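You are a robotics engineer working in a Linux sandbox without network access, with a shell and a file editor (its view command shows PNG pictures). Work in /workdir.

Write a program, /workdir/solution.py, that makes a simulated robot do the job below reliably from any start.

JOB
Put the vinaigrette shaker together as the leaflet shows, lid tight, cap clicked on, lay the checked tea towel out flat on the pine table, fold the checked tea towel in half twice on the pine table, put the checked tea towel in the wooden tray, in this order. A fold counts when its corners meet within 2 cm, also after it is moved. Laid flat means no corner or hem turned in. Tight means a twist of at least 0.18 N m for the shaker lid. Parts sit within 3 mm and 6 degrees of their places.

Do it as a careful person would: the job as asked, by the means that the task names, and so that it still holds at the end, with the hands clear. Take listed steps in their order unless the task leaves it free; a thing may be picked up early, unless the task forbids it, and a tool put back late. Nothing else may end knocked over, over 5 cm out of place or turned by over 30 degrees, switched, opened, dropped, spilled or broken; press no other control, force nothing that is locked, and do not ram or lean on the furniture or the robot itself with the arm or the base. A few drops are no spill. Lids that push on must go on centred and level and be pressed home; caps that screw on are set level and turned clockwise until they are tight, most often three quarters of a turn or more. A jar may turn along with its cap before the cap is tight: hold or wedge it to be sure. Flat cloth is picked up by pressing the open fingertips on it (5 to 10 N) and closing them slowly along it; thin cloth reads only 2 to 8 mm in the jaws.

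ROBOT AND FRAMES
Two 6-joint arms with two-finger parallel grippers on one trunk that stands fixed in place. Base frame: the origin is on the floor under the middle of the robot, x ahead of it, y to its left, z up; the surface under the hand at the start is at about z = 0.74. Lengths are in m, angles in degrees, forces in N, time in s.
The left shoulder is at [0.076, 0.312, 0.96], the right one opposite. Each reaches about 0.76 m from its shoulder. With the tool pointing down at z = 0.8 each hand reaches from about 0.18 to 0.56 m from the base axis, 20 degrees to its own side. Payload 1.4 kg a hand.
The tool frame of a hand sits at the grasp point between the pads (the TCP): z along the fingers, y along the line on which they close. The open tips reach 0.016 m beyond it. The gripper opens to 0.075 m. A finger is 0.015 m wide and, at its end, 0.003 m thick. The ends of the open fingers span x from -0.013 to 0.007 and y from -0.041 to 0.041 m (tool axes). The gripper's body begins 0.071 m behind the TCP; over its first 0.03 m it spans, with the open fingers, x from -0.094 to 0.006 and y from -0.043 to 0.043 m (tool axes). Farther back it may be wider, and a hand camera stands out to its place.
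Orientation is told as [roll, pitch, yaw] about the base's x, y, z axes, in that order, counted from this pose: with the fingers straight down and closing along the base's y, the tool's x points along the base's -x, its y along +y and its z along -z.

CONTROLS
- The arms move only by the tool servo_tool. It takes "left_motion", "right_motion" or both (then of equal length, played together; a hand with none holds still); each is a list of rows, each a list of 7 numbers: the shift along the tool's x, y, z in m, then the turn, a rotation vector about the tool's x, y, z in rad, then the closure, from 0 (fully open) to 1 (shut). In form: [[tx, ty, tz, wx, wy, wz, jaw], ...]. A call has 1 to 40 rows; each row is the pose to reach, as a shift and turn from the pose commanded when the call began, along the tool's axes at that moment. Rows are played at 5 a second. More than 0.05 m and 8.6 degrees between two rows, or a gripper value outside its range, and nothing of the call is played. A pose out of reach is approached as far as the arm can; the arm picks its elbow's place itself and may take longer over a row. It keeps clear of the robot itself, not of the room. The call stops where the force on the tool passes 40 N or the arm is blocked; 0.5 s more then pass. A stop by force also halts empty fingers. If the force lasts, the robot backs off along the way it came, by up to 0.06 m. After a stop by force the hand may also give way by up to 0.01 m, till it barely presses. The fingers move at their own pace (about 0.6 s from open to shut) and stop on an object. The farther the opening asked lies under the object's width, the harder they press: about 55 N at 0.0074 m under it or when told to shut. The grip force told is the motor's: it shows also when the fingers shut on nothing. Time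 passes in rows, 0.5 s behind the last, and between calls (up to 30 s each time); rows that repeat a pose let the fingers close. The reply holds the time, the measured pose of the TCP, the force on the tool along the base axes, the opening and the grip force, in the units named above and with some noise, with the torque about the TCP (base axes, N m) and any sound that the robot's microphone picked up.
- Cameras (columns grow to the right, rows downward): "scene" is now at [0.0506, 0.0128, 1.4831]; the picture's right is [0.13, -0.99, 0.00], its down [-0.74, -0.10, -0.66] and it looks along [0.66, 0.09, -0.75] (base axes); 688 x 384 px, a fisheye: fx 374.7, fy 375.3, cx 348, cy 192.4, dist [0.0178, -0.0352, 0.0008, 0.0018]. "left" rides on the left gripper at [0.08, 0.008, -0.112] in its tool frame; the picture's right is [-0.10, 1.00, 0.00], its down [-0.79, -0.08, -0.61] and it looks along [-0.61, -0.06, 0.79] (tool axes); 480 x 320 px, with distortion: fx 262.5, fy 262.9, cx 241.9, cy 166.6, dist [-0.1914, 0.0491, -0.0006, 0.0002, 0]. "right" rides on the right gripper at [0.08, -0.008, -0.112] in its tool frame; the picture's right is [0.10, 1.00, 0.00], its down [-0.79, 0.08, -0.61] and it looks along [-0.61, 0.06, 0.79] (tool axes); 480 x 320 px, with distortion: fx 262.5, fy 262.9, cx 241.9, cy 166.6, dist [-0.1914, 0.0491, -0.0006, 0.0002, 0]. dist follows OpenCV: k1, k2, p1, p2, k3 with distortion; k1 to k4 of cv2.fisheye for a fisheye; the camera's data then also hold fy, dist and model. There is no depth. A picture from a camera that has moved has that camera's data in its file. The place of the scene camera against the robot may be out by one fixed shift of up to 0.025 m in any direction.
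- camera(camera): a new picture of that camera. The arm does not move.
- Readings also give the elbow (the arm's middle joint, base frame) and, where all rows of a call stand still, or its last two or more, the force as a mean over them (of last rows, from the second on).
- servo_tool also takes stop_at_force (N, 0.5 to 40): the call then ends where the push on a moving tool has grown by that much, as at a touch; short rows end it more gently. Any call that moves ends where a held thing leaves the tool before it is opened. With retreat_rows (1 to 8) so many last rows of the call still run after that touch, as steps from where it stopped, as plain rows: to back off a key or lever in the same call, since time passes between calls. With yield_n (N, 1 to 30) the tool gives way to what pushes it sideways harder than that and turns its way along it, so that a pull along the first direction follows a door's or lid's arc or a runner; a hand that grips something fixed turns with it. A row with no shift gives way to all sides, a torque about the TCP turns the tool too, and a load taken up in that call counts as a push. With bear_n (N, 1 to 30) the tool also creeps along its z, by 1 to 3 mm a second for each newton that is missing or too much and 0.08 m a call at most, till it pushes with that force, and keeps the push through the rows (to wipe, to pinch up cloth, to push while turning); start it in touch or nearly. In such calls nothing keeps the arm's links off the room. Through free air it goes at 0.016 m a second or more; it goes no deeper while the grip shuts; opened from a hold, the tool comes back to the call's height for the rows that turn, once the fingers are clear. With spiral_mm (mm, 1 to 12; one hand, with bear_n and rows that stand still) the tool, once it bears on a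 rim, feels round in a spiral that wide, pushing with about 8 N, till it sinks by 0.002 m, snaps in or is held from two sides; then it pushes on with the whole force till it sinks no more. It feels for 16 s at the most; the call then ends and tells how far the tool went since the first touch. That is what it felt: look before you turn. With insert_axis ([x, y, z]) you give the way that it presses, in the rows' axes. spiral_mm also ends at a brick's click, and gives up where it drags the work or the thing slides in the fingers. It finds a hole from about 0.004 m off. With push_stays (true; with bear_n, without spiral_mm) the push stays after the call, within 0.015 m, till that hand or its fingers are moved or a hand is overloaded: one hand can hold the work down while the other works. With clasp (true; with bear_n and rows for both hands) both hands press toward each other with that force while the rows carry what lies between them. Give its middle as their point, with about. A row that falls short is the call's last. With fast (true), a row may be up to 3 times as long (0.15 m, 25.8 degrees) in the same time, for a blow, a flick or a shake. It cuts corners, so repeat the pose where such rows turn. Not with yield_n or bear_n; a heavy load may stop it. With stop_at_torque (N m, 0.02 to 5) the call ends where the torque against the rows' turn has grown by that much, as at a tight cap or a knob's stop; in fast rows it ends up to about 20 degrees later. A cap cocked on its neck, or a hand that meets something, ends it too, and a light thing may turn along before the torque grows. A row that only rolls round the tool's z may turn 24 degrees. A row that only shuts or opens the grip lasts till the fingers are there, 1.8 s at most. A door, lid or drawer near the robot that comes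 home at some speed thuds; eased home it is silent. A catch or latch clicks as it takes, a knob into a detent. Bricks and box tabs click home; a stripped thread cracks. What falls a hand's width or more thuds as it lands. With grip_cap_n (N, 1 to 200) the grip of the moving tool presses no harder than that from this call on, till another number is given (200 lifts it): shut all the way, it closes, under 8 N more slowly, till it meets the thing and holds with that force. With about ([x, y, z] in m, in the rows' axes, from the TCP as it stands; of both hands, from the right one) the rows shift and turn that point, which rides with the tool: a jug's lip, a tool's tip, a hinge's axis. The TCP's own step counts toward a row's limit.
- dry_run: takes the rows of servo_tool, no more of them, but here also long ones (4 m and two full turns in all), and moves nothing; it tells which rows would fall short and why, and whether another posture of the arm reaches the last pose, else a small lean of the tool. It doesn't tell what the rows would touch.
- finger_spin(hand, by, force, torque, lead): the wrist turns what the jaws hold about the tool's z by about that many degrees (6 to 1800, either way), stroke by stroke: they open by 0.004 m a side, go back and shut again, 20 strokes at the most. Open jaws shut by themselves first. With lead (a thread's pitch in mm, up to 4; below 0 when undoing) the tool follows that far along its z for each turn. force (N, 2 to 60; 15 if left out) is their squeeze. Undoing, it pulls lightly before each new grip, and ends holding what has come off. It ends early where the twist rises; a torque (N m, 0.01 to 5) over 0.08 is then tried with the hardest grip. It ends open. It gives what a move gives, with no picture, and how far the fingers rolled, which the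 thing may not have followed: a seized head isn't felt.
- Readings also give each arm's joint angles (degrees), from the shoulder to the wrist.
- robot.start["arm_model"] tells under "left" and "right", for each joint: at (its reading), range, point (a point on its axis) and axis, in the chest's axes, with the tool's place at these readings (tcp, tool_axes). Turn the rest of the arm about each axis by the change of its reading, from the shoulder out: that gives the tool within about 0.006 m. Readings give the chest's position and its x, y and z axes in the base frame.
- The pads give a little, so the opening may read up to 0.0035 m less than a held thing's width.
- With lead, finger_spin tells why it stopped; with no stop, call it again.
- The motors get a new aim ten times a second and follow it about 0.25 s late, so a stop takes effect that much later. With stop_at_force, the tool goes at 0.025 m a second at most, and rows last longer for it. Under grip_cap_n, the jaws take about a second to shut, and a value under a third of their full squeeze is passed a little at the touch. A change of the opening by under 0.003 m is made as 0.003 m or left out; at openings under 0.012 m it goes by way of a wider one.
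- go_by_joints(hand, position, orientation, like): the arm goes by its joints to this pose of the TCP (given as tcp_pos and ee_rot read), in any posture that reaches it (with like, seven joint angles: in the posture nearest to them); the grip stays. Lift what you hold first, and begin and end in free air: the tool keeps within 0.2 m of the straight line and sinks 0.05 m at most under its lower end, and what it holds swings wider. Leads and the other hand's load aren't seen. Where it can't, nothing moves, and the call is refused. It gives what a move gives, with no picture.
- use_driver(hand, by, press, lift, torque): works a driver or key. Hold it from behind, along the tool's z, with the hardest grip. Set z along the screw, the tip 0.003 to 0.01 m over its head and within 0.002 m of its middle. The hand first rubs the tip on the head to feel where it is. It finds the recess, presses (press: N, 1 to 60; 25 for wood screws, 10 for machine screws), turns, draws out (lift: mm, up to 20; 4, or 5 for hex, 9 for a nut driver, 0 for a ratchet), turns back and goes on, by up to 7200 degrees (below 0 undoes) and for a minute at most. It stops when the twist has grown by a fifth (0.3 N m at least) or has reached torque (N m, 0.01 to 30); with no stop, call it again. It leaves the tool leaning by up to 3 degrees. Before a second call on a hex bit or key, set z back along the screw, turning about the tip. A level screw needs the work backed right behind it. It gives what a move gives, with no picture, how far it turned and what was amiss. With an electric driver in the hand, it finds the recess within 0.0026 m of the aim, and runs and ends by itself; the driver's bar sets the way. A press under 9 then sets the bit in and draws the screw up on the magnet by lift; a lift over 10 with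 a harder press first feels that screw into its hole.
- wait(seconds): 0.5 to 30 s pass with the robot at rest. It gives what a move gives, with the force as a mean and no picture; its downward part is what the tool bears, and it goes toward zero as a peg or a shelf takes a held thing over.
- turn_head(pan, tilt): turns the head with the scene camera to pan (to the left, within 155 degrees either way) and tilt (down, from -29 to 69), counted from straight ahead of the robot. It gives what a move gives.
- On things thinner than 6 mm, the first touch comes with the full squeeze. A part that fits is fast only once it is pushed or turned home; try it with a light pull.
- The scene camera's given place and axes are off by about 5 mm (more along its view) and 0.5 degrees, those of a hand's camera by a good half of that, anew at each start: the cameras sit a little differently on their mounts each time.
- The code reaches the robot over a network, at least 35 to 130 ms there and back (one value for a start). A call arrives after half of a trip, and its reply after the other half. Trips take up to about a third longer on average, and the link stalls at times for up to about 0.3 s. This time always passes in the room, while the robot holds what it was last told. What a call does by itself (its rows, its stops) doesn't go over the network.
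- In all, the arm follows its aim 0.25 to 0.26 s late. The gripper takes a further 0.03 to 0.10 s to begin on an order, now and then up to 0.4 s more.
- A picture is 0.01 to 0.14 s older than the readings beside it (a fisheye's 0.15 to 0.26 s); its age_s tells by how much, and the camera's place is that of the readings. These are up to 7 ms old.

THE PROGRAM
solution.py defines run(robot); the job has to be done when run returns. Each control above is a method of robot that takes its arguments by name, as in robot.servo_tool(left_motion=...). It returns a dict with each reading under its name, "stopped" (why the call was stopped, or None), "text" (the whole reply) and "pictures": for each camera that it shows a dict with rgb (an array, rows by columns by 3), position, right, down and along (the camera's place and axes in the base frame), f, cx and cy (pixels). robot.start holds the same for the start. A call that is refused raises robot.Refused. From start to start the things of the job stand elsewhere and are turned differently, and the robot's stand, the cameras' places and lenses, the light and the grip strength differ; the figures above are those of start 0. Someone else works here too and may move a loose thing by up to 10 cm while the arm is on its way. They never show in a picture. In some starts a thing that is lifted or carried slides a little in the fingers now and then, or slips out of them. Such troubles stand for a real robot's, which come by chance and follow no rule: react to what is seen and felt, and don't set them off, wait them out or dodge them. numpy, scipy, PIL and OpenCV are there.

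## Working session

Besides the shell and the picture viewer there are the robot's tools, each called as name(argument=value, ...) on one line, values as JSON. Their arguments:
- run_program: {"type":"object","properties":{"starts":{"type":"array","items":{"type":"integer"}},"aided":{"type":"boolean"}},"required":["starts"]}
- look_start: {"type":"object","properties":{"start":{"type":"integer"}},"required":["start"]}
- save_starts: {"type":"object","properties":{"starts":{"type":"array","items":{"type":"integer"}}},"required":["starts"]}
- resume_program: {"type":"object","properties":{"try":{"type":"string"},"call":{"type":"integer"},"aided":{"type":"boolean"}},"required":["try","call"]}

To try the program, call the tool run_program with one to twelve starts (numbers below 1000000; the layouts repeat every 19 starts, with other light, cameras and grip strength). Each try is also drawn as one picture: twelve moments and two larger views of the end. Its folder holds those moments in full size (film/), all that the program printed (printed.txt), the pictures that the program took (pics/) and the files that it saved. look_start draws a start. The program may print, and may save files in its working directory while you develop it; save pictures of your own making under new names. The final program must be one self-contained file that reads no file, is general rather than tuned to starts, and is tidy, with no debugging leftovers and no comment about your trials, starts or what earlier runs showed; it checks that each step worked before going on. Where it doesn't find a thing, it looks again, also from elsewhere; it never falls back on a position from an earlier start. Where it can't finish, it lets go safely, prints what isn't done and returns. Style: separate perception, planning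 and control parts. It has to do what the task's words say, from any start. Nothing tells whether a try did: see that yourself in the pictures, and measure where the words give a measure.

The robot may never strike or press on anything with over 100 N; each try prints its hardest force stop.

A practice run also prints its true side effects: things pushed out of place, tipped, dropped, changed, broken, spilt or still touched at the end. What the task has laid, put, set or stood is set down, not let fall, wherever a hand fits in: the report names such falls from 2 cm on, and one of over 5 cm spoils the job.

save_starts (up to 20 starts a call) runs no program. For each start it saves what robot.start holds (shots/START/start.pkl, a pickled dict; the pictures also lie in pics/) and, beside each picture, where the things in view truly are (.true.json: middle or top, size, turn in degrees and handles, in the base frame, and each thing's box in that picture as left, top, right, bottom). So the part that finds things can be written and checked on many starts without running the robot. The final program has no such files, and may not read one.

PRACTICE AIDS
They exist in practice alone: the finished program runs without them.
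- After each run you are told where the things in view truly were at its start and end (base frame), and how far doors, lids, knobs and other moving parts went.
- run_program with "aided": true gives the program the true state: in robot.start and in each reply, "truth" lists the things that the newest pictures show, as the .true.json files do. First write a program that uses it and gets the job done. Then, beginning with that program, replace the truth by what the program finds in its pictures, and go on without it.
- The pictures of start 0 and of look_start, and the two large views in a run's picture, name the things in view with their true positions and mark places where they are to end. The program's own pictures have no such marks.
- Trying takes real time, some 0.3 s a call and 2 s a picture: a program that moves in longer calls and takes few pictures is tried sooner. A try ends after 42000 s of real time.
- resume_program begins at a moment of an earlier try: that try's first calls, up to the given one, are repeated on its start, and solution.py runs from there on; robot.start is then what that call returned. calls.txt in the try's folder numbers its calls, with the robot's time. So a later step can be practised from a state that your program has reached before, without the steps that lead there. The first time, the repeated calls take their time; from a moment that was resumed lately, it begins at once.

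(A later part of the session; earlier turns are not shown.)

```bash
cd /workdir/dev; cat src/26_cloth.py
```

```text
CLOTH = Grid((0.15, 0.72), (-0.76, 0.5), 0.002)
CLOTH_LEVEL = TABLE + 0.002
CHECK, MARGINS = 0.04, vec(0.0145, 0.0255)
OPEN, HALVED, QUARTERED = (0.361, 0.5), (0.363, 0.249), (0.183, 0.253)


@dataclass
class Corner:
    """A corner of the cloth's outline: its tip, its bisector and the angle between its sides.

    It is `sound` if it lies flat and the stripes run along its sides, so that it is one of the towel's own.
    """
    tip: np.ndarray
    inward: np.ndarray
    angle: float = 180
    sound: bool = False


def contour_of(mask, grid):
    """The outline of a mask, anticlockwise, with a point every millimetre."""
    contours, _ = cv2.findContours(mask.astype(np.uint8), cv2.RETR_EXTERNAL, cv2.CHAIN_APPROX_NONE)
    if not contours or cv2.contourArea(max(contours, key=len)) * grid.cell ** 2 < 4e-4:
        return np.zeros((0, 2))
    points = ndimage.gaussian_filter1d(grid.place(max(contours, key=len)[:, 0, ::-1]), 1.2, axis=0, mode="wrap")
    points = np.vstack([points, points[:1]])
    marks = np.r_[0, np.cumsum(norm(np.diff(points, axis=0)))]
    points = np.array([np.interp(np.arange(0, marks[-1], 0.001), marks, column) for column in points.T]).T
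    return points if cross2(points, np.roll(points, -1, 0)).sum() > 0 else points[::-1]


def line_through(points):
    """A point on the line that fits the points best, and its direction from first to last."""
    way = np.linalg.svd(points - points.mean(0), full_matrices=False)[2][0]
    return points.mean(0), way * np.sign(way @ (points[-1] - points[0]))


def corners_of(contour, reach=35, bluntest=130):
    """The jutting corners of a contour, judged by `reach` millimetres of each side."""
    if len(contour) < 3 * reach:
        return []
    back, ahead = (unit(np.roll(contour, shift, 0) - contour) for shift in (reach, -reach))
    angles = np.degrees(np.arctan2(cross2(ahead, back), (ahead * back).sum(1))) % 360
    corners = []
    for index in np.flatnonzero((angles == ndimage.minimum_filter1d(angles, reach + 1, mode="wrap")) & (angles < bluntest)):
        (a, u), (b, v) = (line_through(contour.take(index + way * np.arange(6, reach + 1), 0, mode="wrap"))
                          for way in (1, -1))
        tip = a + u * cross2(b - a, v) / max(cross2(u, v), 1e-6)
        if norm(tip - contour[index]) > 0.008:
            tip, u, v = contour[index], ahead[index], back[index]
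        corners.append(Corner(vec(tip, TABLE), vec(unit(u + v), 0), angle_between(u, v)))
    return corners


def checks_in(red, mask, grid):
    """The middles of the red squares in which the towel's stripes cross."""
    red = ndimage.gaussian_filter(red, 0.0028 / grid.cell)
    peaks = np.argwhere((red == ndimage.maximum_filter(red, round(0.016 / grid.cell) | 1)) & mask & (red > 0.2))
    peaks = peaks[((peaks > 0) & (peaks < np.array(red.shape) - 1)).all(1)]
    if not len(peaks):
        return np.zeros((0, 2))
    peaks = peaks[red[tuple(peaks.T)] > 0.62 * np.percentile(red[tuple(peaks.T)], 80)]
    middle = red[tuple(peaks.T)]
    sides = np.array([[red[tuple((peaks + way * step).T)] for step in np.eye(2, dtype=int)] for way in (-1, 1)])
    return grid.place(peaks + ((sides[1] - sides[0]) / np.maximum(4 * middle - 2 * sides.sum(0), 1e-6)).T)


class Weave:
    """A run of checks that belong to one unbroken piece of the cloth, grown from one of them.

    `weft` holds their places on the cloth itself and `points` those on the table.
    """

    def __init__(self, checks, seed, yaw, slack=0.007):
        self.weft, self.points = np.zeros((0, 2)), np.zeros((0, 2))
        if not len(checks):
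            return
        tree, self.axes = cKDTree(checks), np.array([heading(yaw)[:2], heading(yaw + 90)[:2]])
        taken = {(0, 0): tree.query(seed[:2])[1]}
        while len(taken) > len(self.points):
            self.weft, self.points = CHECK * np.array(list(taken)), checks[list(taken.values())]
            for cell in sorted({(i + a, j + b) for i, j in taken for a, b in ((1, 0), (-1, 0), (0, 1), (0, -1))} - set(taken)):
                miss, index = tree.query(self.place(CHECK * vec(cell)))
                if miss < slack and index not in taken.values():
                    taken[cell] = index

    def _near(self, spot):
        """The affine map from the cloth to the table that holds about a spot on the cloth."""
        offsets = self.weft - spot
        weights = 1 / (1 + (norm(offsets) / 0.05) ** 4)
        design = np.c_[offsets, np.ones(len(offsets))]
        stiff = np.diag([1, 1, 0]) * 2e-4 * weights.max()
        return np.linalg.solve(design.T * weights @ design + stiff,
                               design.T * weights @ self.points + stiff[:, :2] @ self.axes)

    def place(self, spot):
        """Where a spot of the cloth lies on the table."""
        return self._near(spot)[2]

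    def spot(self, place):
        """Which spot of the cloth lies at a place on the table."""
        spot = self.weft[np.argmin(norm(self.points - place[:2]))]
        for _ in range(2):
            local = self._near(spot)
            spot = spot + np.linalg.solve(local[:2].T, place[:2] - local[2])
        return spot


class Cloth:
    """The towel as one view shows it, taken to lie on the table."""

    def __init__(self, view, layout, grid=CLOTH):
        colours = Colours(view)
        self.grid, self.eye, self.mask = grid, view.pose.p, layout.towel(view, grid)
        self.contour = contour_of(self.mask, grid)
        self.checks = checks_in(view.from_above(colours.red, grid, CLOTH_LEVEL), self.mask, grid)
        shown = view.from_above((~colours.dark).astype(np.float32), grid) > 0.9
        shown[[0, -1]] = shown[:, [0, -1]] = False
        self.shown = grown(shown, -round(0.006 / grid.cell))
        self.corners = [replace(corner, sound=self._sound(corner)) for corner in corners_of(self.contour) if self.shows(corner.tip[None])[0]]

    def _sound(self, corner):
        near, yaw = self.checks[norm(self.checks - (corner.tip + corner.inward * 0.045)[:2]) < 0.065], bearing(corner.inward) + 45
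        return (abs(corner.angle - 92) < 25 and len(Weave(near, corner.tip + corner.inward * 0.035, yaw).points) > 3
                and abs(weave_yaw(near, yaw) - yaw) < 14)

    def run_to(self, corner):
        """The unbroken run of checks that ends at a corner."""
        return Weave(self.checks, corner.tip + corner.inward * 0.035, bearing(corner.inward) + 45)

    def shows(self, points):
        """Which of the points are in the picture and not behind a gripper."""
        return ndimage.map_coordinates(self.shown, self.grid.cells(points).T, order=0)

    def raised(self, point, z):
        """Where that which shows at a point of the table is if it has this height."""
        return point + (self.eye - point) * (z - point[2]) / (self.eye[2] - point[2])

    def corner_near(self, guess, within):
        """The corner that is most like an expected one, or None."""
        return best((norm(corner.tip - guess.tip) + angle_between(corner.inward, guess.inward) / 3000, corner)
                    for corner in self.corners
                    if norm(corner.tip - guess.tip) < within and angle_between(corner.inward, guess.inward) < 60)

    def edge_offset(self, start, along, outward, span, within=0.02):
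        """How far the outline lies outward of an expected edge, over a span of its length; or None."""
        offsets = self.contour - start[:2]
        course = unit(np.roll(self.contour, -5, 0) - np.roll(self.contour, 5, 0))
        on_edge = (abs(offsets @ along[:2] - np.mean(span)) < np.ptp(span) / 2) & (abs(offsets @ outward[:2]) < within)
        on_edge &= (cross2(outward, course) > 0.85) & self.shows(self.contour)
        return np.median(offsets[on_edge] @ outward[:2]) if on_edge.sum() > 8 else None

    def tip_toward(self, way, near=None, within=1.0):
        """The part of the outline that juts out farthest this way, or None."""
        points = self.contour if near is None else self.contour[norm(self.contour - near[:2]) < within]
        if not len(points):
            return None
        tip = vec(points[np.argmax(points @ way[:2])], TABLE)
        cells = self.grid.points(TABLE)[self.mask]
        return Corner(tip, unit(cells[norm(cells - tip) < 0.035].mean(0) - tip))

    def corner_toward(self, way, near=None, within=1.0):
        """The corner that points this way; failing that the outline's blunt tip; or None."""
        tip = self.tip_toward(way, near, within)
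        return tip and (self.corner_near(Corner(tip.tip, -way), 0.03) or tip)

    def step(self, near, yaw):
        """The outermost corners of layers whose hems run from about a point at the bearing `yaw` and to the left of that."""
        tips = [self.tip_toward(heading(yaw + way), near, 0.06) for way in (-114, -156)]
        if None in tips:
            raise Trouble("the towel is not where it was")
        return np.array([tip.tip for tip in tips])

    def own_corner(self, near, yaw, phase):
        """The corner of the top one of such layers, from its checks."""
        weave = Weave(self.checks, near + heading(yaw + 45) * 0.06, yaw)
        if len(weave.points) < 3:
            return near
        spot = weave.spot(near) + 0.006
        return vec(weave.place(spot + wrap(phase - spot, CHECK)), TABLE)

    def tuck(self, held, balls):
        """How far the free end of the towel, laid down by two `held` corners, is turned in, as far as the arms' `balls` let it show."""
        middle, hull = self.checks.mean(0), ConvexHull(self.contour).equations
        weave = Weave(self.checks, middle, weave_yaw(self.checks, bearing(middle - np.mean(held, 0)[:2])))
        rays = unit(np.insert(self.contour, 2, TABLE, axis=1) - self.eye)
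        usable = (norm(np.cross(np.array(balls) - self.eye, rays[:, None, None])) > Chain.RADII + 0.008).all((1, 2))
        usable &= (self.contour @ hull[:, :2].T + hull[:, 2]).max(1) > -0.005
        start = np.mean([weave.spot(point) for point in held], 0)
        along, aside = np.array([weave.spot(point) for point in self.contour[usable][::3]]).reshape(-1, 2).T
        end = along > max(along.max(initial=0) - 0.1, start[0] + 0.2)
        if not end.any():
            return math.inf
        hem = max(np.percentile(along[end], 85) - 0.0045, start[0] + 0.29)
        hem += ((MARGINS - hem) % CHECK).min()
        return np.minimum(hem - along, 0.241 - abs(aside - CHECK * round(start[1] / CHECK)))[end].max()

    def top(self):
        """The largest run of checks, which is that of the layer on top."""
        weaves, seeds = [Weave(self.checks[:0], None, 0)], self.checks
        while len(seeds) > 3 and len(weaves) < 9:
            seed = seeds[np.argmin(norm(seeds - seeds.mean(0)))]
            weaves.append(Weave(self.checks, seed, weave_yaw(self.checks[norm(self.checks - seed) < 0.065], 0), 0.005))
            seeds = seeds[cKDTree(weaves[-1].points).query(seeds)[0] > 0]
        return max(weaves, key=lambda weave: len(weave.points))


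def weave_yaw(checks, about):
    """The bearing of the stripes that run nearest to the bearing `about`."""
    pairs = cKDTree(checks).query_pairs(1.15 * CHECK, output_type="ndarray")
    steps = (checks[pairs[:, 1]] - checks[pairs[:, 0]]) @ (1, 1j)
    return about + wrap(np.angle((steps ** 4).sum(), deg=True) / 4 - about, 90)


class Sheet:
    """Cloth that lies as a rectangle, open or folded, measured on the weave of its top layer."""

    def __init__(self, cloth, yaw):
        if len(cloth.checks) < 9:
            raise Trouble("the towel's checks do not show")
        self.cloth, self.yaw = cloth, weave_yaw(cloth.checks, yaw)
        self.weave = Weave(cloth.checks, cloth.checks.mean(0), self.yaw)
        rim = np.array([self.weave.spot(point) for point in cloth.contour[::3]])
        low, high = np.percentile(rim, (4, 96), axis=0)
        shares = (2 * rim - low - high) / (high - low)
        low, high = np.array([[np.median(rim[side * shares[:, axis] >= abs(shares).max(1), axis]) for axis in (0, 1)]
                              for side in (-1, 1)])
        self.middle, self.size = (low + high) / 2, high - low
        self.rim, self.phase = rim - self.middle, low % CHECK

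    def at(self, along, across):
        """Where the spot lies that is so far from the middle, along the stripes of `yaw` and to their left."""
        return vec(self.weave.place(self.middle + (along, across)), TABLE)

    def half(self, axis):
        """Half of the sheet's true length along one of its axes."""
        end = np.eye(2)[axis] * self.size / 2
        return norm(self.at(*end) - self.at(*-end)) / 2

    def corner(self, along, across):
        """The corner that lies to these sides, 1 or -1, of the middle."""
        return Corner(self.at(*self.size / 2 * (along, across)), -heading(self.yaw + bearing((along, across))), 90, True)

    def sides(self):
        """How long the shorter of the two sides along each axis is."""
        tips = np.array([[self.corner(along, across).tip for across in (-1, 1)] for along in (-1, 1)])
        return vec(*(norm(np.diff(tips, axis=axis)).min() for axis in (0, 1)))

    def extents(self):
        """The outline's size along both axes, once at each end. Layers that are shifted or askew change it."""
        extents = np.zeros((2, 2))
        for end, axis in np.ndindex(2, 2):
            inside = self.size[1 - axis] / 2 + (2 * end - 1) * self.rim[:, 1 - axis]
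            edges = self.rim[(inside > 0.015) & (inside < 0.06), axis]
            extents[end, axis] = np.median(edges[edges >= edges.mean()]) - np.median(edges[edges <= edges.mean()])
        return extents

    def imbalance(self, cloth, ridge):
        """How much more of a hem lies to the left of a ridge than to its right, by the checks beside it in a close view."""
        inside, aside = rotation(-UP * self.yaw)[:2, :2] @ (cloth.checks - ridge[:2]).T
        phases = np.exp(2j * np.pi * (aside + self.middle[1]) / CHECK)
        left, right = (phases[(abs(side * aside - 0.057) < 0.023) & (abs(inside) < 0.03)].sum() for side in (1, -1))
        return np.angle(left * right) / (2 * np.pi) * CHECK if left and right else 0.0

    def raggedness(self):
        """How far the outline falls short of the rectangle at most, at a side or at a corner."""
        corners = np.array(list(itertools.product((-0.5, 0.5), repeat=2))) * self.size
        return max(-(abs(self.rim) - self.size / 2).max(1).min(), cKDTree(self.rim).query(corners)[0].max())

    def seen_again(self, spot, cloth):
        """Where a spot, counted from the middle, lies in a closer view of the cloth; None if that view differs."""
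        if len(cloth.checks) < 4:
            return None
        misses, matches = cKDTree(cloth.checks).query(self.weave.points)
        anchor = np.argmin(norm(self.weave.points - self.at(*spot)[:2]) + 2 * misses)
        weave = Weave(cloth.checks, cloth.checks[matches[anchor]], self.yaw)
        if len(weave.points) < 4 or misses[anchor] > 0.024:
            return None
        return vec(weave.place(self.middle + spot - self.weave.weft[anchor]), TABLE)


def find_mouth(view, guess, yaw):
    """Where a ruck opens in a hem that runs at the bearing `yaw`, seen from outside the hem; None if it does not open."""
    along, across = heading(yaw), heading(yaw + 90)
    places, depths, colours = np.arange(-0.034, 0.034, 0.001), np.arange(-0.02, 0.03, 0.0005), Colours(view)
    pixels = view.project(guess + places[:, None, None] * along + depths[:, None] * across)
    edge = depths[np.argmax((sample(colours.cloth, pixels) > 0.45) | (sample(colours.red, pixels) > 0.25), axis=1)]
    hem = np.linspace(np.median(edge[:5]), np.median(edge[-5:]), len(edge))
    depth = ndimage.median_filter(edge - hem, 3)
    notch = np.maximum(depth - depth.max() + 0.0025, 0)
    trace("mouth", mm(depth)[::2], mm(hem.mean()), mm(np.average(places, weights=notch))); keep("mouth", guess, yaw)  #DBG
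    return guess + along * np.average(places, weights=notch) + across * np.average(hem, weights=notch) if depth.max() > 0.003 else None


def patch(point, reach=0.1):
    return Grid((point[0] - reach, point[0] + reach), (point[1] - reach, point[1] + reach), 0.001)
```

```bash
cd /workdir/dev; cat src/40_control.py; grep -n "def folding_over" -A14 src/32_cloth_planning.py; grep -n "def laying" -A12 src/32_cloth_planning.py;  grep -n "def plan_slide" -A28 src/32_cloth_planning.py; grep -n "def leant_into_reach" -A16 src/*.py
```

```text
# ======================================================================================
# Control
# ======================================================================================

class Arm:
    """One arm: its calibration, its last reading, and the aim that its servo holds."""

    def __init__(self, name, start):
        self.name = name
        self.side = 1 if name == "left" else -1
        self.chain = Chain(self.side)
        self.errors = np.zeros(9)
        self.read(start)
        self.rated_mount = self.chain.forward(self.q).inverse().then(camera_pose(start["pictures"][name]))
        self.mount = self.rated_mount
        self.trim = np.zeros((2, 6))
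        self.gap = self.opening
        self.lose_aim()

    def read(self, reply):
        axes = Rotation.from_euler("xyz", reply[self.name + "_ee_rot"], degrees=True).as_matrix()
        self.q = (np.delete(reply[self.name + "_joint angles"], 2) - (0, 0, 0, 0, 90, 0)) * (-self.side, 1, 1, 1, self.side, -self.side)
        self.refine(Pose(vec(reply[self.name + "_tcp_pos"]), axes @ FINGERS_DOWN))
        self.force = vec(reply.get(self.name + "_mean force", reply[self.name + "_force"]))
        self.torque = vec(reply[self.name + "_torque"])
        self.opening = reply[self.name + "_opening"]

    def refine(self, reading):
        """The reading of the tool's pose tells the joint angles more finely, unless the wrist is right over the arm's base."""
        q = self.chain.inverse(reading)
        if q is not None and abs(q - self.q).max() < 3:
            self.q = q

    @property
    def pose(self):
        return self.chain.true_pose(self.q, self.errors)

    @property
    def target(self):
        """The pose that the arm was last sent to."""
        return self.chain.true_pose(self.goal, self.errors)

    def joints_for(self, pose):
        return self.chain.reading_for(pose, self.errors)

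    def margin(self, pose):
        return self.chain.margin(self.joints_for(pose))

    def outward(self, point):
        """The bearing of a point from this arm's base."""
        return bearing(point - self.chain.base)

    def lead(self, q, course):
        """What the aim has to be ahead by for joints that move the way of `course`."""
        trim = np.where(course > 0, self.trim[0], self.trim[1])
        return course * self.chain.play(q) + abs(course) * trim

    def learn(self, run_in):
        """After a move through free air, takes in how far the joints really trailed."""
        moved = (run_in * self.course > 0.5) & (abs(self.course) > 0.99)
        miss = np.where(moved, self.aim - self.q - self.lead(self.q, self.course), 0)
        self.trim = np.clip(self.trim + 0.7 * miss * np.array([self.course > 0, self.course < 0]), -2, 2)

    def correct_aim(self):
        """Long moves magnify an error of the aim. A Kalman filter tells it from how the joints trail in free air."""
        miss = self.aim - self.q - self.course * self.chain.play(self.q) - self.chain.deflection(self.q, self.load)
        screws, stray = self.chain.screws(self.aim), norm(self.force + self.load)
        effect = np.linalg.pinv(screws, 0.02)
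        doubt = self.doubt + (4 if abs(miss).max() > 5 and stray < 3 else 0.001) * screws @ screws.T
        noise = np.diag((1.3 - 0.7 * abs(self.course) + 0.25 * stray) ** 2)
        gain = doubt @ effect.T @ np.linalg.inv(effect @ doubt @ effect.T + noise)
        if abs(effect @ gain @ miss).max() > 1.2 or abs(miss).max() > 5: trace("aim", self.name, miss.round(1), (effect @ gain @ miss).round(1), round(stray, 1))  #DBG
        self.aim, self.doubt = self.aim - effect @ gain @ miss, doubt - gain @ effect @ doubt

    def lose_aim(self):
        """The robot has set an aim by itself: it is guessed from the force on the tool."""
        screws = self.chain.screws(self.q)
        self.aim, self.doubt = self.q + self.chain.deflection(self.q, -self.force * (norm(self.force) > 4)), screws @ screws.T
        self.goal, self.course, self.load = self.q.copy(), np.zeros(6), np.zeros(3)


@dataclass
class Step:
    """One row for one arm: joint angles, the opening, and the force that the tool pushes with."""
    q: np.ndarray
    gap: float
    push: np.ndarray


class Rig:
    """Moves the arms to true poses and takes pictures with true camera poses."""

    ROW_SHIFT, ROW_TURN = 0.048, 8.3
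    PATIENCE = 1700

    def __init__(self, robot):
        self.robot = robot
        self.left, self.right = self.arms = Arm("left", robot.start), Arm("right", robot.start)
        self.scene_error = np.zeros(6)
        self.sounds, self.time = [], 0.0
        RIG[0] = self  #DBG

    def other(self, arm):
        return self.left if arm is self.right else self.right

    def call(self, name, **arguments):
        try:
            reply = getattr(self.robot, name)(**arguments)
        except self.robot.Refused as refusal:
            raise Trouble(f"a call was refused: {refusal}") from refusal
        self.time = reply["time"]
        for arm in self.arms:
            arm.read(reply)
        self.sounds += [line for line in reply["text"].splitlines() if line.startswith("heard")]
        return reply

    def has_time(self, seconds=0):
        return self.time + seconds < self.PATIENCE

    def look(self, arm=None):
        """A picture by this arm's camera, or by the scene camera."""
        name = arm.name if arm else "scene"
        picture = self.robot.camera(camera=name)["pictures"][name]
        if arm is None:
            return View(picture, corrected(camera_pose(picture), self.scene_error))
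        arm.refine(camera_pose(picture).then(arm.rated_mount.inverse()))
        return View(picture, arm.pose.then(arm.mount), arm.q, arm.pose)

    def play(self, tracks, hold=2, free=True, **options):
        """Plays tracks of equal length, {arm: [Step]}. Tells whether a stop asked for in `options` came."""
        for arm, steps in tracks.items():
            arm.trim *= math.exp(-abs(steps[-1].q - arm.goal).max() / 45)
        rows = self._refined({arm: self._rows(arm, steps + steps[-1:] * hold) for arm, steps in tracks.items()})
        count = len(next(iter(rows.values()))) - 1
        for first in range(0, count, 40):
            batch = {arm: track[first:first + 41] for arm, track in rows.items()}
            motions = {arm.name + "_motion": self._relative(arm, track) for arm, track in batch.items()}
            reply = self.call("servo_tool", **motions, **options)
            for arm, track in batch.items():
                arm.aim, arm.course, step = track[-1]
                arm.goal, arm.gap, arm.load = step.q, step.gap, step.push
            if self._ended_early(reply, batch, options):
                return True
            for arm, track in batch.items():
                if "bear_n" in options:
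                    arm.lose_aim()
                elif free:
                    arm.correct_aim()
                    if hold and first + 40 >= count and not arm.load.any() and norm(arm.force) < 4:
                        arm.learn(arm.goal - track[max(len(track) - hold - 5, 0)][2].q)
        return False

    @staticmethod
    def _ended_early(reply, arms, options=()):
        """Whether a stop that was asked for came. Any other early end is a trouble."""
        stopped = reply["stopped"]
        if stopped or "out of reach" in reply["text"]:
            for arm in arms:
                arm.lose_aim()
        if max(map(float, re.findall(r"short by ([\d.]+) m", reply["text"])), default=0) > 0.012:
            raise Trouble("the arm fell short of its way")
        if stopped and "left the tool" in stopped:
            raise Dropped(stopped)
        if stopped and not {"stop_at_force", "stop_at_torque"} & set(options):
            raise Trouble(f"the arm was stopped: {stopped}")
        return bool(stopped)

    @staticmethod
    def _rows(arm, steps):
        """The aims that make the soft, sticky joints pass through the steps."""
        rows, course, last = [(arm.aim, arm.course, Step(arm.goal, arm.gap, arm.load))], arm.course, arm.goal
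        for step in steps:
            course = np.clip(course + (step.q - last) / 0.06, -1, 1)
            last = step.q
            aim = step.q + arm.lead(step.q, course) + arm.chain.deflection(step.q, step.push)
            rows.append((np.clip(aim, Chain.LOW + 0.5, Chain.HIGH - 0.5), course, step))
        return rows

    def _refined(self, rows):
        """Splits rows that are too long for the servo."""
        parts = 1
        for arm, track in rows.items():
            poses = [arm.chain.forward(row[0]) for row in track]
            sizes = [max(norm(b.p - a.p) / self.ROW_SHIFT, norm(rotvec_of(a.R.T @ b.R)) / self.ROW_TURN)
                     for a, b in zip(poses, poses[1:])]
            parts = np.maximum(parts, np.ceil(sizes)).astype(int)
        return {arm: track[:1] + [(a[0] + (b[0] - a[0]) * k / n, b[1], b[2])
                                  for a, b, n in zip(track, track[1:], parts) for k in range(1, n + 1)]
                for arm, track in rows.items()}

    def _relative(self, arm, track):
        origin = arm.chain.forward(track[0][0]).inverse()
        rows = []
        for aim, _, step in track[1:]:
            pose = origin.then(arm.chain.forward(aim))
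            closure = min(max(1 - step.gap / WIDEST, 0), 1)
            rows.append(vec(pose.p, np.radians(rotvec_of(pose.R)), closure).tolist())
        return rows

    def follow(self, routes, pace=0.03, gap=None, push=None, least=1, **options):
        """Takes the arms together along {arm: [Pose]}, by their joints from pose to pose."""
        knots = {}
        for arm, poses in routes.items():
            usable = {0: arm.goal, **{k: q for k, q in enumerate(map(arm.joints_for, poses), 1) if arm.chain.margin(q) >= 0}}
            if len(poses) not in usable:
                raise Trouble(f"a pose is out of the {arm.name} arm's reach")
            knots[arm] = np.array([np.interp(range(len(poses) + 1), list(usable), column) for column in zip(*usable.values())]).T
        lengths = np.max([[self._length(arm, a, b, pace) for a, b in zip(q, q[1:])]
                          for arm, q in knots.items()], axis=0)
        marks = np.r_[0, np.cumsum(lengths + 1e-6)]
        count = max(least, math.ceil(marks[-1]) + (marks[-1] > 2))
        shares = np.arange(1, count + 1) / count
        places = marks[-1] * (shares - 0.06 * np.sin(2 * np.pi * shares))
        tracks = {}
        for arm, q in knots.items():
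            joints = np.array([np.interp(places, marks, column) for column in q.T]).T
            end_gap = arm.gap if gap is None else gap
            end_push = np.zeros(3) if push is None else push[arm]
            tracks[arm] = [Step(row, arm.gap + (end_gap - arm.gap) * share, arm.load + (end_push - arm.load) * share)
                           for row, share in zip(joints, shares)]
        return self.play(tracks, **options)

    @staticmethod
    def _length(arm, a, b, pace):
        """The number of rows that the way between two postures takes."""
        poses = [arm.chain.forward(a + (b - a) * share) for share in (0, 0.5, 1)]
        return sum(max(norm(v.p - u.p) / pace, norm(rotvec_of(u.R.T @ v.R)) / 5.8) for u, v in zip(poses, poses[1:]))

    def straight(self, goals, **options):
        """Takes the tools together in straight lines to {arm: Pose}."""
        count = max(math.ceil(max(norm(pose.p - arm.target.p) / 0.02, norm(rotvec_of(arm.target.R.T @ pose.R)) / 8))
                    for arm, pose in goals.items()) or 1
        return self.follow({arm: [arm.target.toward(pose, k / count) for k in range(1, count + 1)]
                            for arm, pose in goals.items()}, **options)

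    def settle(self, goals, within=0.001, tries=6, way=-UP):
        """Works off what friction has left between the tools and {arm: Pose}, across `way`.

        Tiny moves stick and slip, so the joints back off and ease in again, from the side that
        suits a further move along `way`.
        """
        for attempt in range(tries + 1):
            tracks = {}
            for arm, pose in goals.items():
                wanted, error = arm.joints_for(pose), pose.p - arm.pose.p
                if norm(error - 0.7 * way * (error @ way)) > within * (1 + attempt / 8) or abs(wanted - arm.q).max() > 1:
                    run_in = wanted - arm.joints_for(pose.shifted(-0.008 * way))
                    run_in = np.where(run_in < -0.1, -1, 1) * np.clip(abs(run_in), 0.8, 2)
                    tracks[arm] = [Step(wanted - run_in * share, arm.gap, np.zeros(3))
                                   for share in (1.0, 1.1, 1.1, 1.1, 1.03, 0.55, 0.22, 0.07, 0)]
            trace("settle", [round(1000 * norm((pose.p - arm.pose.p)[:2]), 1) for arm, pose in goals.items()], level=2)  #DBG
            if not tracks or attempt == tries:
                break
            self.play(tracks)

    def nudge(self, goals):
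        """Moves the aims of pressing tools a little, by just as much as takes their targets to {arm: Pose}."""
        motions = {}
        for arm, pose in goals.items():
            change = arm.joints_for(pose) - arm.goal
            track = [(arm.aim + change * share, arm.course, Step(arm.goal, arm.gap, arm.load)) for share in (0, 1, 1, 1, 1)]
            arm.aim, arm.goal = arm.aim + change, arm.goal + change
            motions[arm.name + "_motion"] = self._relative(arm, track)
        self._ended_early(self.call("servo_tool", **motions), goals)

    def grip(self, arms, gap, rows=1, hold=2, **options):
        """Sets the opening while the arms keep their aims."""
        motions = {}
        for arm in arms:
            gaps = np.linspace(arm.gap, gap, rows + 1)[1:].tolist() + [gap] * hold
            motions[arm.name + "_motion"] = [[0.0] * 6 + [min(max(1 - g / WIDEST, 0), 1)] for g in gaps]
            arm.gap = gap
        self._ended_early(self.call("servo_tool", **motions, **options), arms)

    def relax(self, *arms):
        """Stops pushing, where the tools are."""
        self.follow({arm: [arm.pose] for arm in arms}, least=3, free=False)

    def travel(self, arm, pose, height=OVERHEAD, **options):
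        """Goes up, over everything at this height, and down to a pose; short ways stay as low as their ends."""
        if norm((pose.p - arm.target.p)[:2]) < 0.02:
            height = max(pose.p[2], arm.target.p[2])
        if arm.target.p[2] < height - 0.02:
            top = overhead(arm, arm.target, height)
            self.straight({arm: top}, hold=0)
        self.follow({arm: [overhead(arm, pose, height), pose]}, **options)
358:def folding_over(rise, end):
359-    """The (distance from the lower edge, height, slope) stations of an edge that is laid back over cloth that lies.
360-
361-    The more they `rise`, the longer the upper half gets.
362-    """
363-    return [(0.2, 0.165 + rise, 90), (0.11, 0.124 + rise, 72), (0.056, 0.068 + rise / 2, 32), (end, 0.016, 0), (end - 0.002, 0.009, 0)]
342:def laying(drop, run_in, doubt):
343-    """The same after a glide over `run_in`, through the heights at which the hem may touch, so that the table draws it out."""
344-    glide = [(-run_in, doubt + 0.03), (-run_in, doubt), (-0.1 * run_in, -doubt)]
345-    glide = [(ahead - drop, drop + height) for ahead, height in glide]
346-    return glide + [(max(ahead, glide[-1][0]), height) for ahead, height in lowering(drop, drop - doubt - 0.03)]
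347-
348-
349-def scooping(point, yaw, gap):
350-    """The pose of a right hand that reaches under a hem which runs at the bearing `yaw`, with its lower fingertip on a point.
351-
352-    The fingers slant along the hem, which keeps the hand's camera off the robot.
353-    """
354-    axes = tool_axes(yaw, 45, yaw + 90) @ rotation(vec(0, 18, 0))
290:def plan_slide(arms, start, goal, thickness, room):
291-    """Slides a flat thing from one Slab to another with shut fingers. Returns the arm and its poses.
292-
293-    The fingers press on the line along which the table's friction acts, so that the thing turns without being twisted.
294-    """
295-    turn, size = wrap(goal.yaw - start.yaw) + 1e-6, vec(start.size)
296-    shift = (goal.centre - start.centre + 1e-5) @ (1, 1j) / (np.exp(1j * math.radians(turn)) - 1)
297-    moves = [(shift * (np.exp(1j * math.radians(angle)) - 1), angle) for angle in np.linspace(0, turn, 7)]
298-    slabs = [Slab(start.centre + (move.real, move.imag), start.yaw + angle, size) for move, angle in moves]
299-    course = start.axes @ (-shift.imag, shift.real) * math.radians(turn)
300-    spots = np.array(list(itertools.product(np.linspace(-1, 1, 7), repeat=2))) * (size / 2 - 0.028)
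301-    costs = abs(cross2(spots, unit(course)) - (0.27 * norm(size)) ** 2 * math.radians(turn) / norm(course)) / 0.015 - spots @ unit(course) / 0.04
302-    arm, options = arms[int(start.centre[1] < 0.15)], []
303-    for index, pitch, swing in itertools.product(np.argsort(costs)[:16], (0, 14, 28), (0, 40, -40, 80, -80)):
304-        poses = [tips_at(point, tool_axes(swing + slab.yaw - slabs[3].yaw, pitch, arm.outward(point)))
305-                 for slab in slabs for point in [slab.at(*spots[index], TABLE + thickness)]]
306-        cost = max(awkwardness(arm, pose, room, 0.008, sink=PRESS_DEPTH) for pose in poses[::3])
307-        options.append((cost + costs[index] + pitch / 14, poses))
308-    if best(options) is None:
309-        raise Trouble("there is no way to slide it there")
310-    return arm, best(options)
311-
312-
313-def giving_way(holder, other, poses):
314-    """The pose in which a hand keeps its fingertips where they are and leaves the other arm room for its poses."""
315-    station, postures = station_of(holder), [other.joints_for(pose) for pose in poses]
316-    fit = least_squares(lambda q: vec(*(vec(strain(holder, q, station), crowding({holder: q, other: each})) for each in postures)),
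317-                        np.clip(holder.goal, Chain.LOW + 2.1, Chain.HIGH - 2.1), bounds=(Chain.LOW + 2, Chain.HIGH - 2),
318-                        x_scale=10, ftol=1e-3, max_nfev=40)
src/30_planning.py:91:def leant_into_reach(arm, pose, margin=5, about=None):
src/30_planning.py-92-    """The pose, leant about its TCP or another point no more than it takes for the arm to reach it; or None."""
src/30_planning.py-93-    side = np.cross(heading(arm.outward(pose.p)), UP)
src/30_planning.py-94-    for lean in sorted(range(-39, 121, 3), key=abs):
src/30_planning.py-95-        leant = pose.turned(rotation(side * lean), pose.p if about is None else about)
src/30_planning.py-96-        if arm.margin(leant) > margin:
src/30_planning.py-97-            return leant
src/30_planning.py-98-    return None
src/30_planning.py-99-
src/30_planning.py-100-
src/30_planning.py-101-def reaching(arm, point, yaw=None, lean=0.0):
src/30_planning.py-102-    """A pose at a point, as near to this yaw and outward lean as the arm can do."""
src/30_planning.py-103-    out = arm.outward(point)
src/30_planning.py-104-    yaw = out if yaw is None else out + np.clip(wrap(yaw - out), -100, 100)
src/30_planning.py-105-    pose = leant_into_reach(arm, Pose(vec(point), tool_axes(yaw, lean, out)))
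src/30_planning.py-106-    if pose is None:
src/30_planning.py-107-        raise Trouble(f"the {arm.name} arm does not reach {np.round(point, 2)}")
```

```bash
cd /workdir/dev; cat a9.py; cat env.py | head -60; ls *.py | tr '\n' ' '; ls /workdir/runs/140_start230; timeout 100 python3 a9.py 140_230:590-600 | cut -c1-200;  timeout 100 python3 a9.py 140_242:680-688 | cut -c1-200; timeout 100 python3 a9.py 140_232:663-671 | cut -c1-200
```

```text
from env import *
for a in sys.argv[1:]:
    r,ns=a.split(':'); L=load_log(r.replace('_','_start'),False); lo,hi=map(int,ns.split('-')); print(a)
    for k in range(lo,hi+1):
        c=L['calls'][k-1]; p=c[2]
        if c[0]!='camera': print(k,p['time'],*[terse(mm(p[h+'_tcp_pos']),np.round(p[h+'_force']).astype(int).tolist(),mm(p[h+'_opening'])) for h in ('left','right')],(p.get('stopped') or '')[:40])
import sys; sys.path.insert(0,'/workdir/dev')
import build, mont, glob, json
open('/tmp/sol_dev.py','w').write(build.source(True)); sys.path.insert(0,'/tmp')
from sol_dev import *
import sol_dev
def show(ims,cols=2,scale=1.0,out='/workdir/view/a.png'): mont.mont([np.ascontiguousarray(i) for i in ims],out,cols,scale)
a.py a1.py a10.py a11.py a2.py a3.py a4.py a5.py a6.py a7.py a8.py a9.py b.py b1.py b2.py b3.py b4.py base0.py base1.py base2.py build.py c1.py c2.py c3.py c4.py c5.py c6.py c7.py cam.py ch.py ch2.py d1.py d11.py d2.py d3.py d4.py d5.py d6.py d7.py d8.py d9.py data.py dbg.py dry.py e.py e1.py e2.py e3.py e4.py e5.py e6.py e7.py e8.py e9.py ed.py env.py f1.py f2.py f3.py fake.py fk.py fk2.py g1.py g10.py g11.py g2.py g3.py g4.py g5.py g6.py g7.py g8.py g9.py h1.py h2.py i1.py i2.py i3.py i4.py kin.py lint.py m1.py mc.py mont.py o1.py o2.py o3.py ortho.py p.py p0.py p1.py p10.py p11.py p12.py p2.py p3.py p4.py p5.py p6.py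 p7.py p8.py p9.py q.py q1.py q2.py q3.py q4.py q5.py q6.py r1.py r2.py replay.py s1.py s2.py t1.py t2.py t3.py t4.py t5.py t6.py t7.py t8.py t9.py uvs.py v1.py v2.py v3.py v4.py v5.py v6.py v7.py v8.py v9.py w1.py w2.py w3.py w4.py x1.py x10.py x11.py x12.py x13.py x14.py x15.py x2.py x3.py x4.py x5.py x6.py x7.py x8.py x9.py xd.py xf.py xg.py xh.py xi.py xj.py xk.py xl.py xm.py xn.py xo.py xp.py xs.py xt.py xu.py xv.py y0.py y1.py y2.py y3.py y4.py y5.py y6.py y7.py y8.py y9.py z.py z1.py z2.py z3.py z4.py z5.py calls.txt
film
film.png
log.pkl
pics
printed.txt
solution.py
trace.txt
views000.pkl
views001.pkl
views002.pkl
views003.pkl
views004.pkl
views005.pkl
140_230:590-600
591 1252.1 [511 170 902] [2 -4 -1] 3 [506 -54 915] [4 2 -1] 2 
593 1260.1 [382 148 766] [2 -3 -1] 3 [362 -68 769] [-2 1 2] 2 
595 1262.0 [374 148 766] [3 -2 -2] 3 [357 -68 768] [4 2 0] 2 
597 1263.6 [375 148 765] [-3 1 1] 3 [360 -68 769] [-3 0 1] 2 
598 1265.4 [376 148 765] [-3 1 0] 3 [357 -69 771] [-1 0 -3] 14 
599 1267.5 [376 148 765] [-2 1 1] 3 [356 -109 777] [2 1 -2] 14 
600 1269.9 [354 149 765] [4 0 -1] 40 [356 -110 777] [3 1 -2] 14 
140_242:680-688
681 1589.9 [511 2 916] [-4 0 -1] 3 [522 -223 911] [3 0 -1] 2 
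683 1597.8 [374 -32 768] [3 -5 -1] 3 [372 -242 770] [3 1 0] 2 
685 1599.9 [363 -30 769] [3 -4 -1] 3 [362 -241 770] [2 1 0] 2 
687 1601.7 [362 -34 767] [-1 1 1] 3 [368 -241 772] [-4 1 2] 2 
688 1603.6 [363 -33 767] [-2 2 0] 3 [371 -243 775] [0 0 -1] 14 
140_232:663-671
664 1382.9 [502 54 905] [6 -7 0] 1 [506 -164 901] [2 2 -3] 3 
666 1390.7 [359 10 766] [2 -5 -1] 1 [354 -199 762] [1 2 -1] 3 
668 1393.0 [340 9 767] [2 -5 -1] 1 [336 -200 762] [3 1 -2] 3 
670 1394.7 [340 5 767] [-2 2 0] 1 [336 -197 763] [2 0 -1] 3 
671 1396.4 [341 5 767] [-1 0 1] 1 [334 -197 764] [1 0 -1] 14 
```

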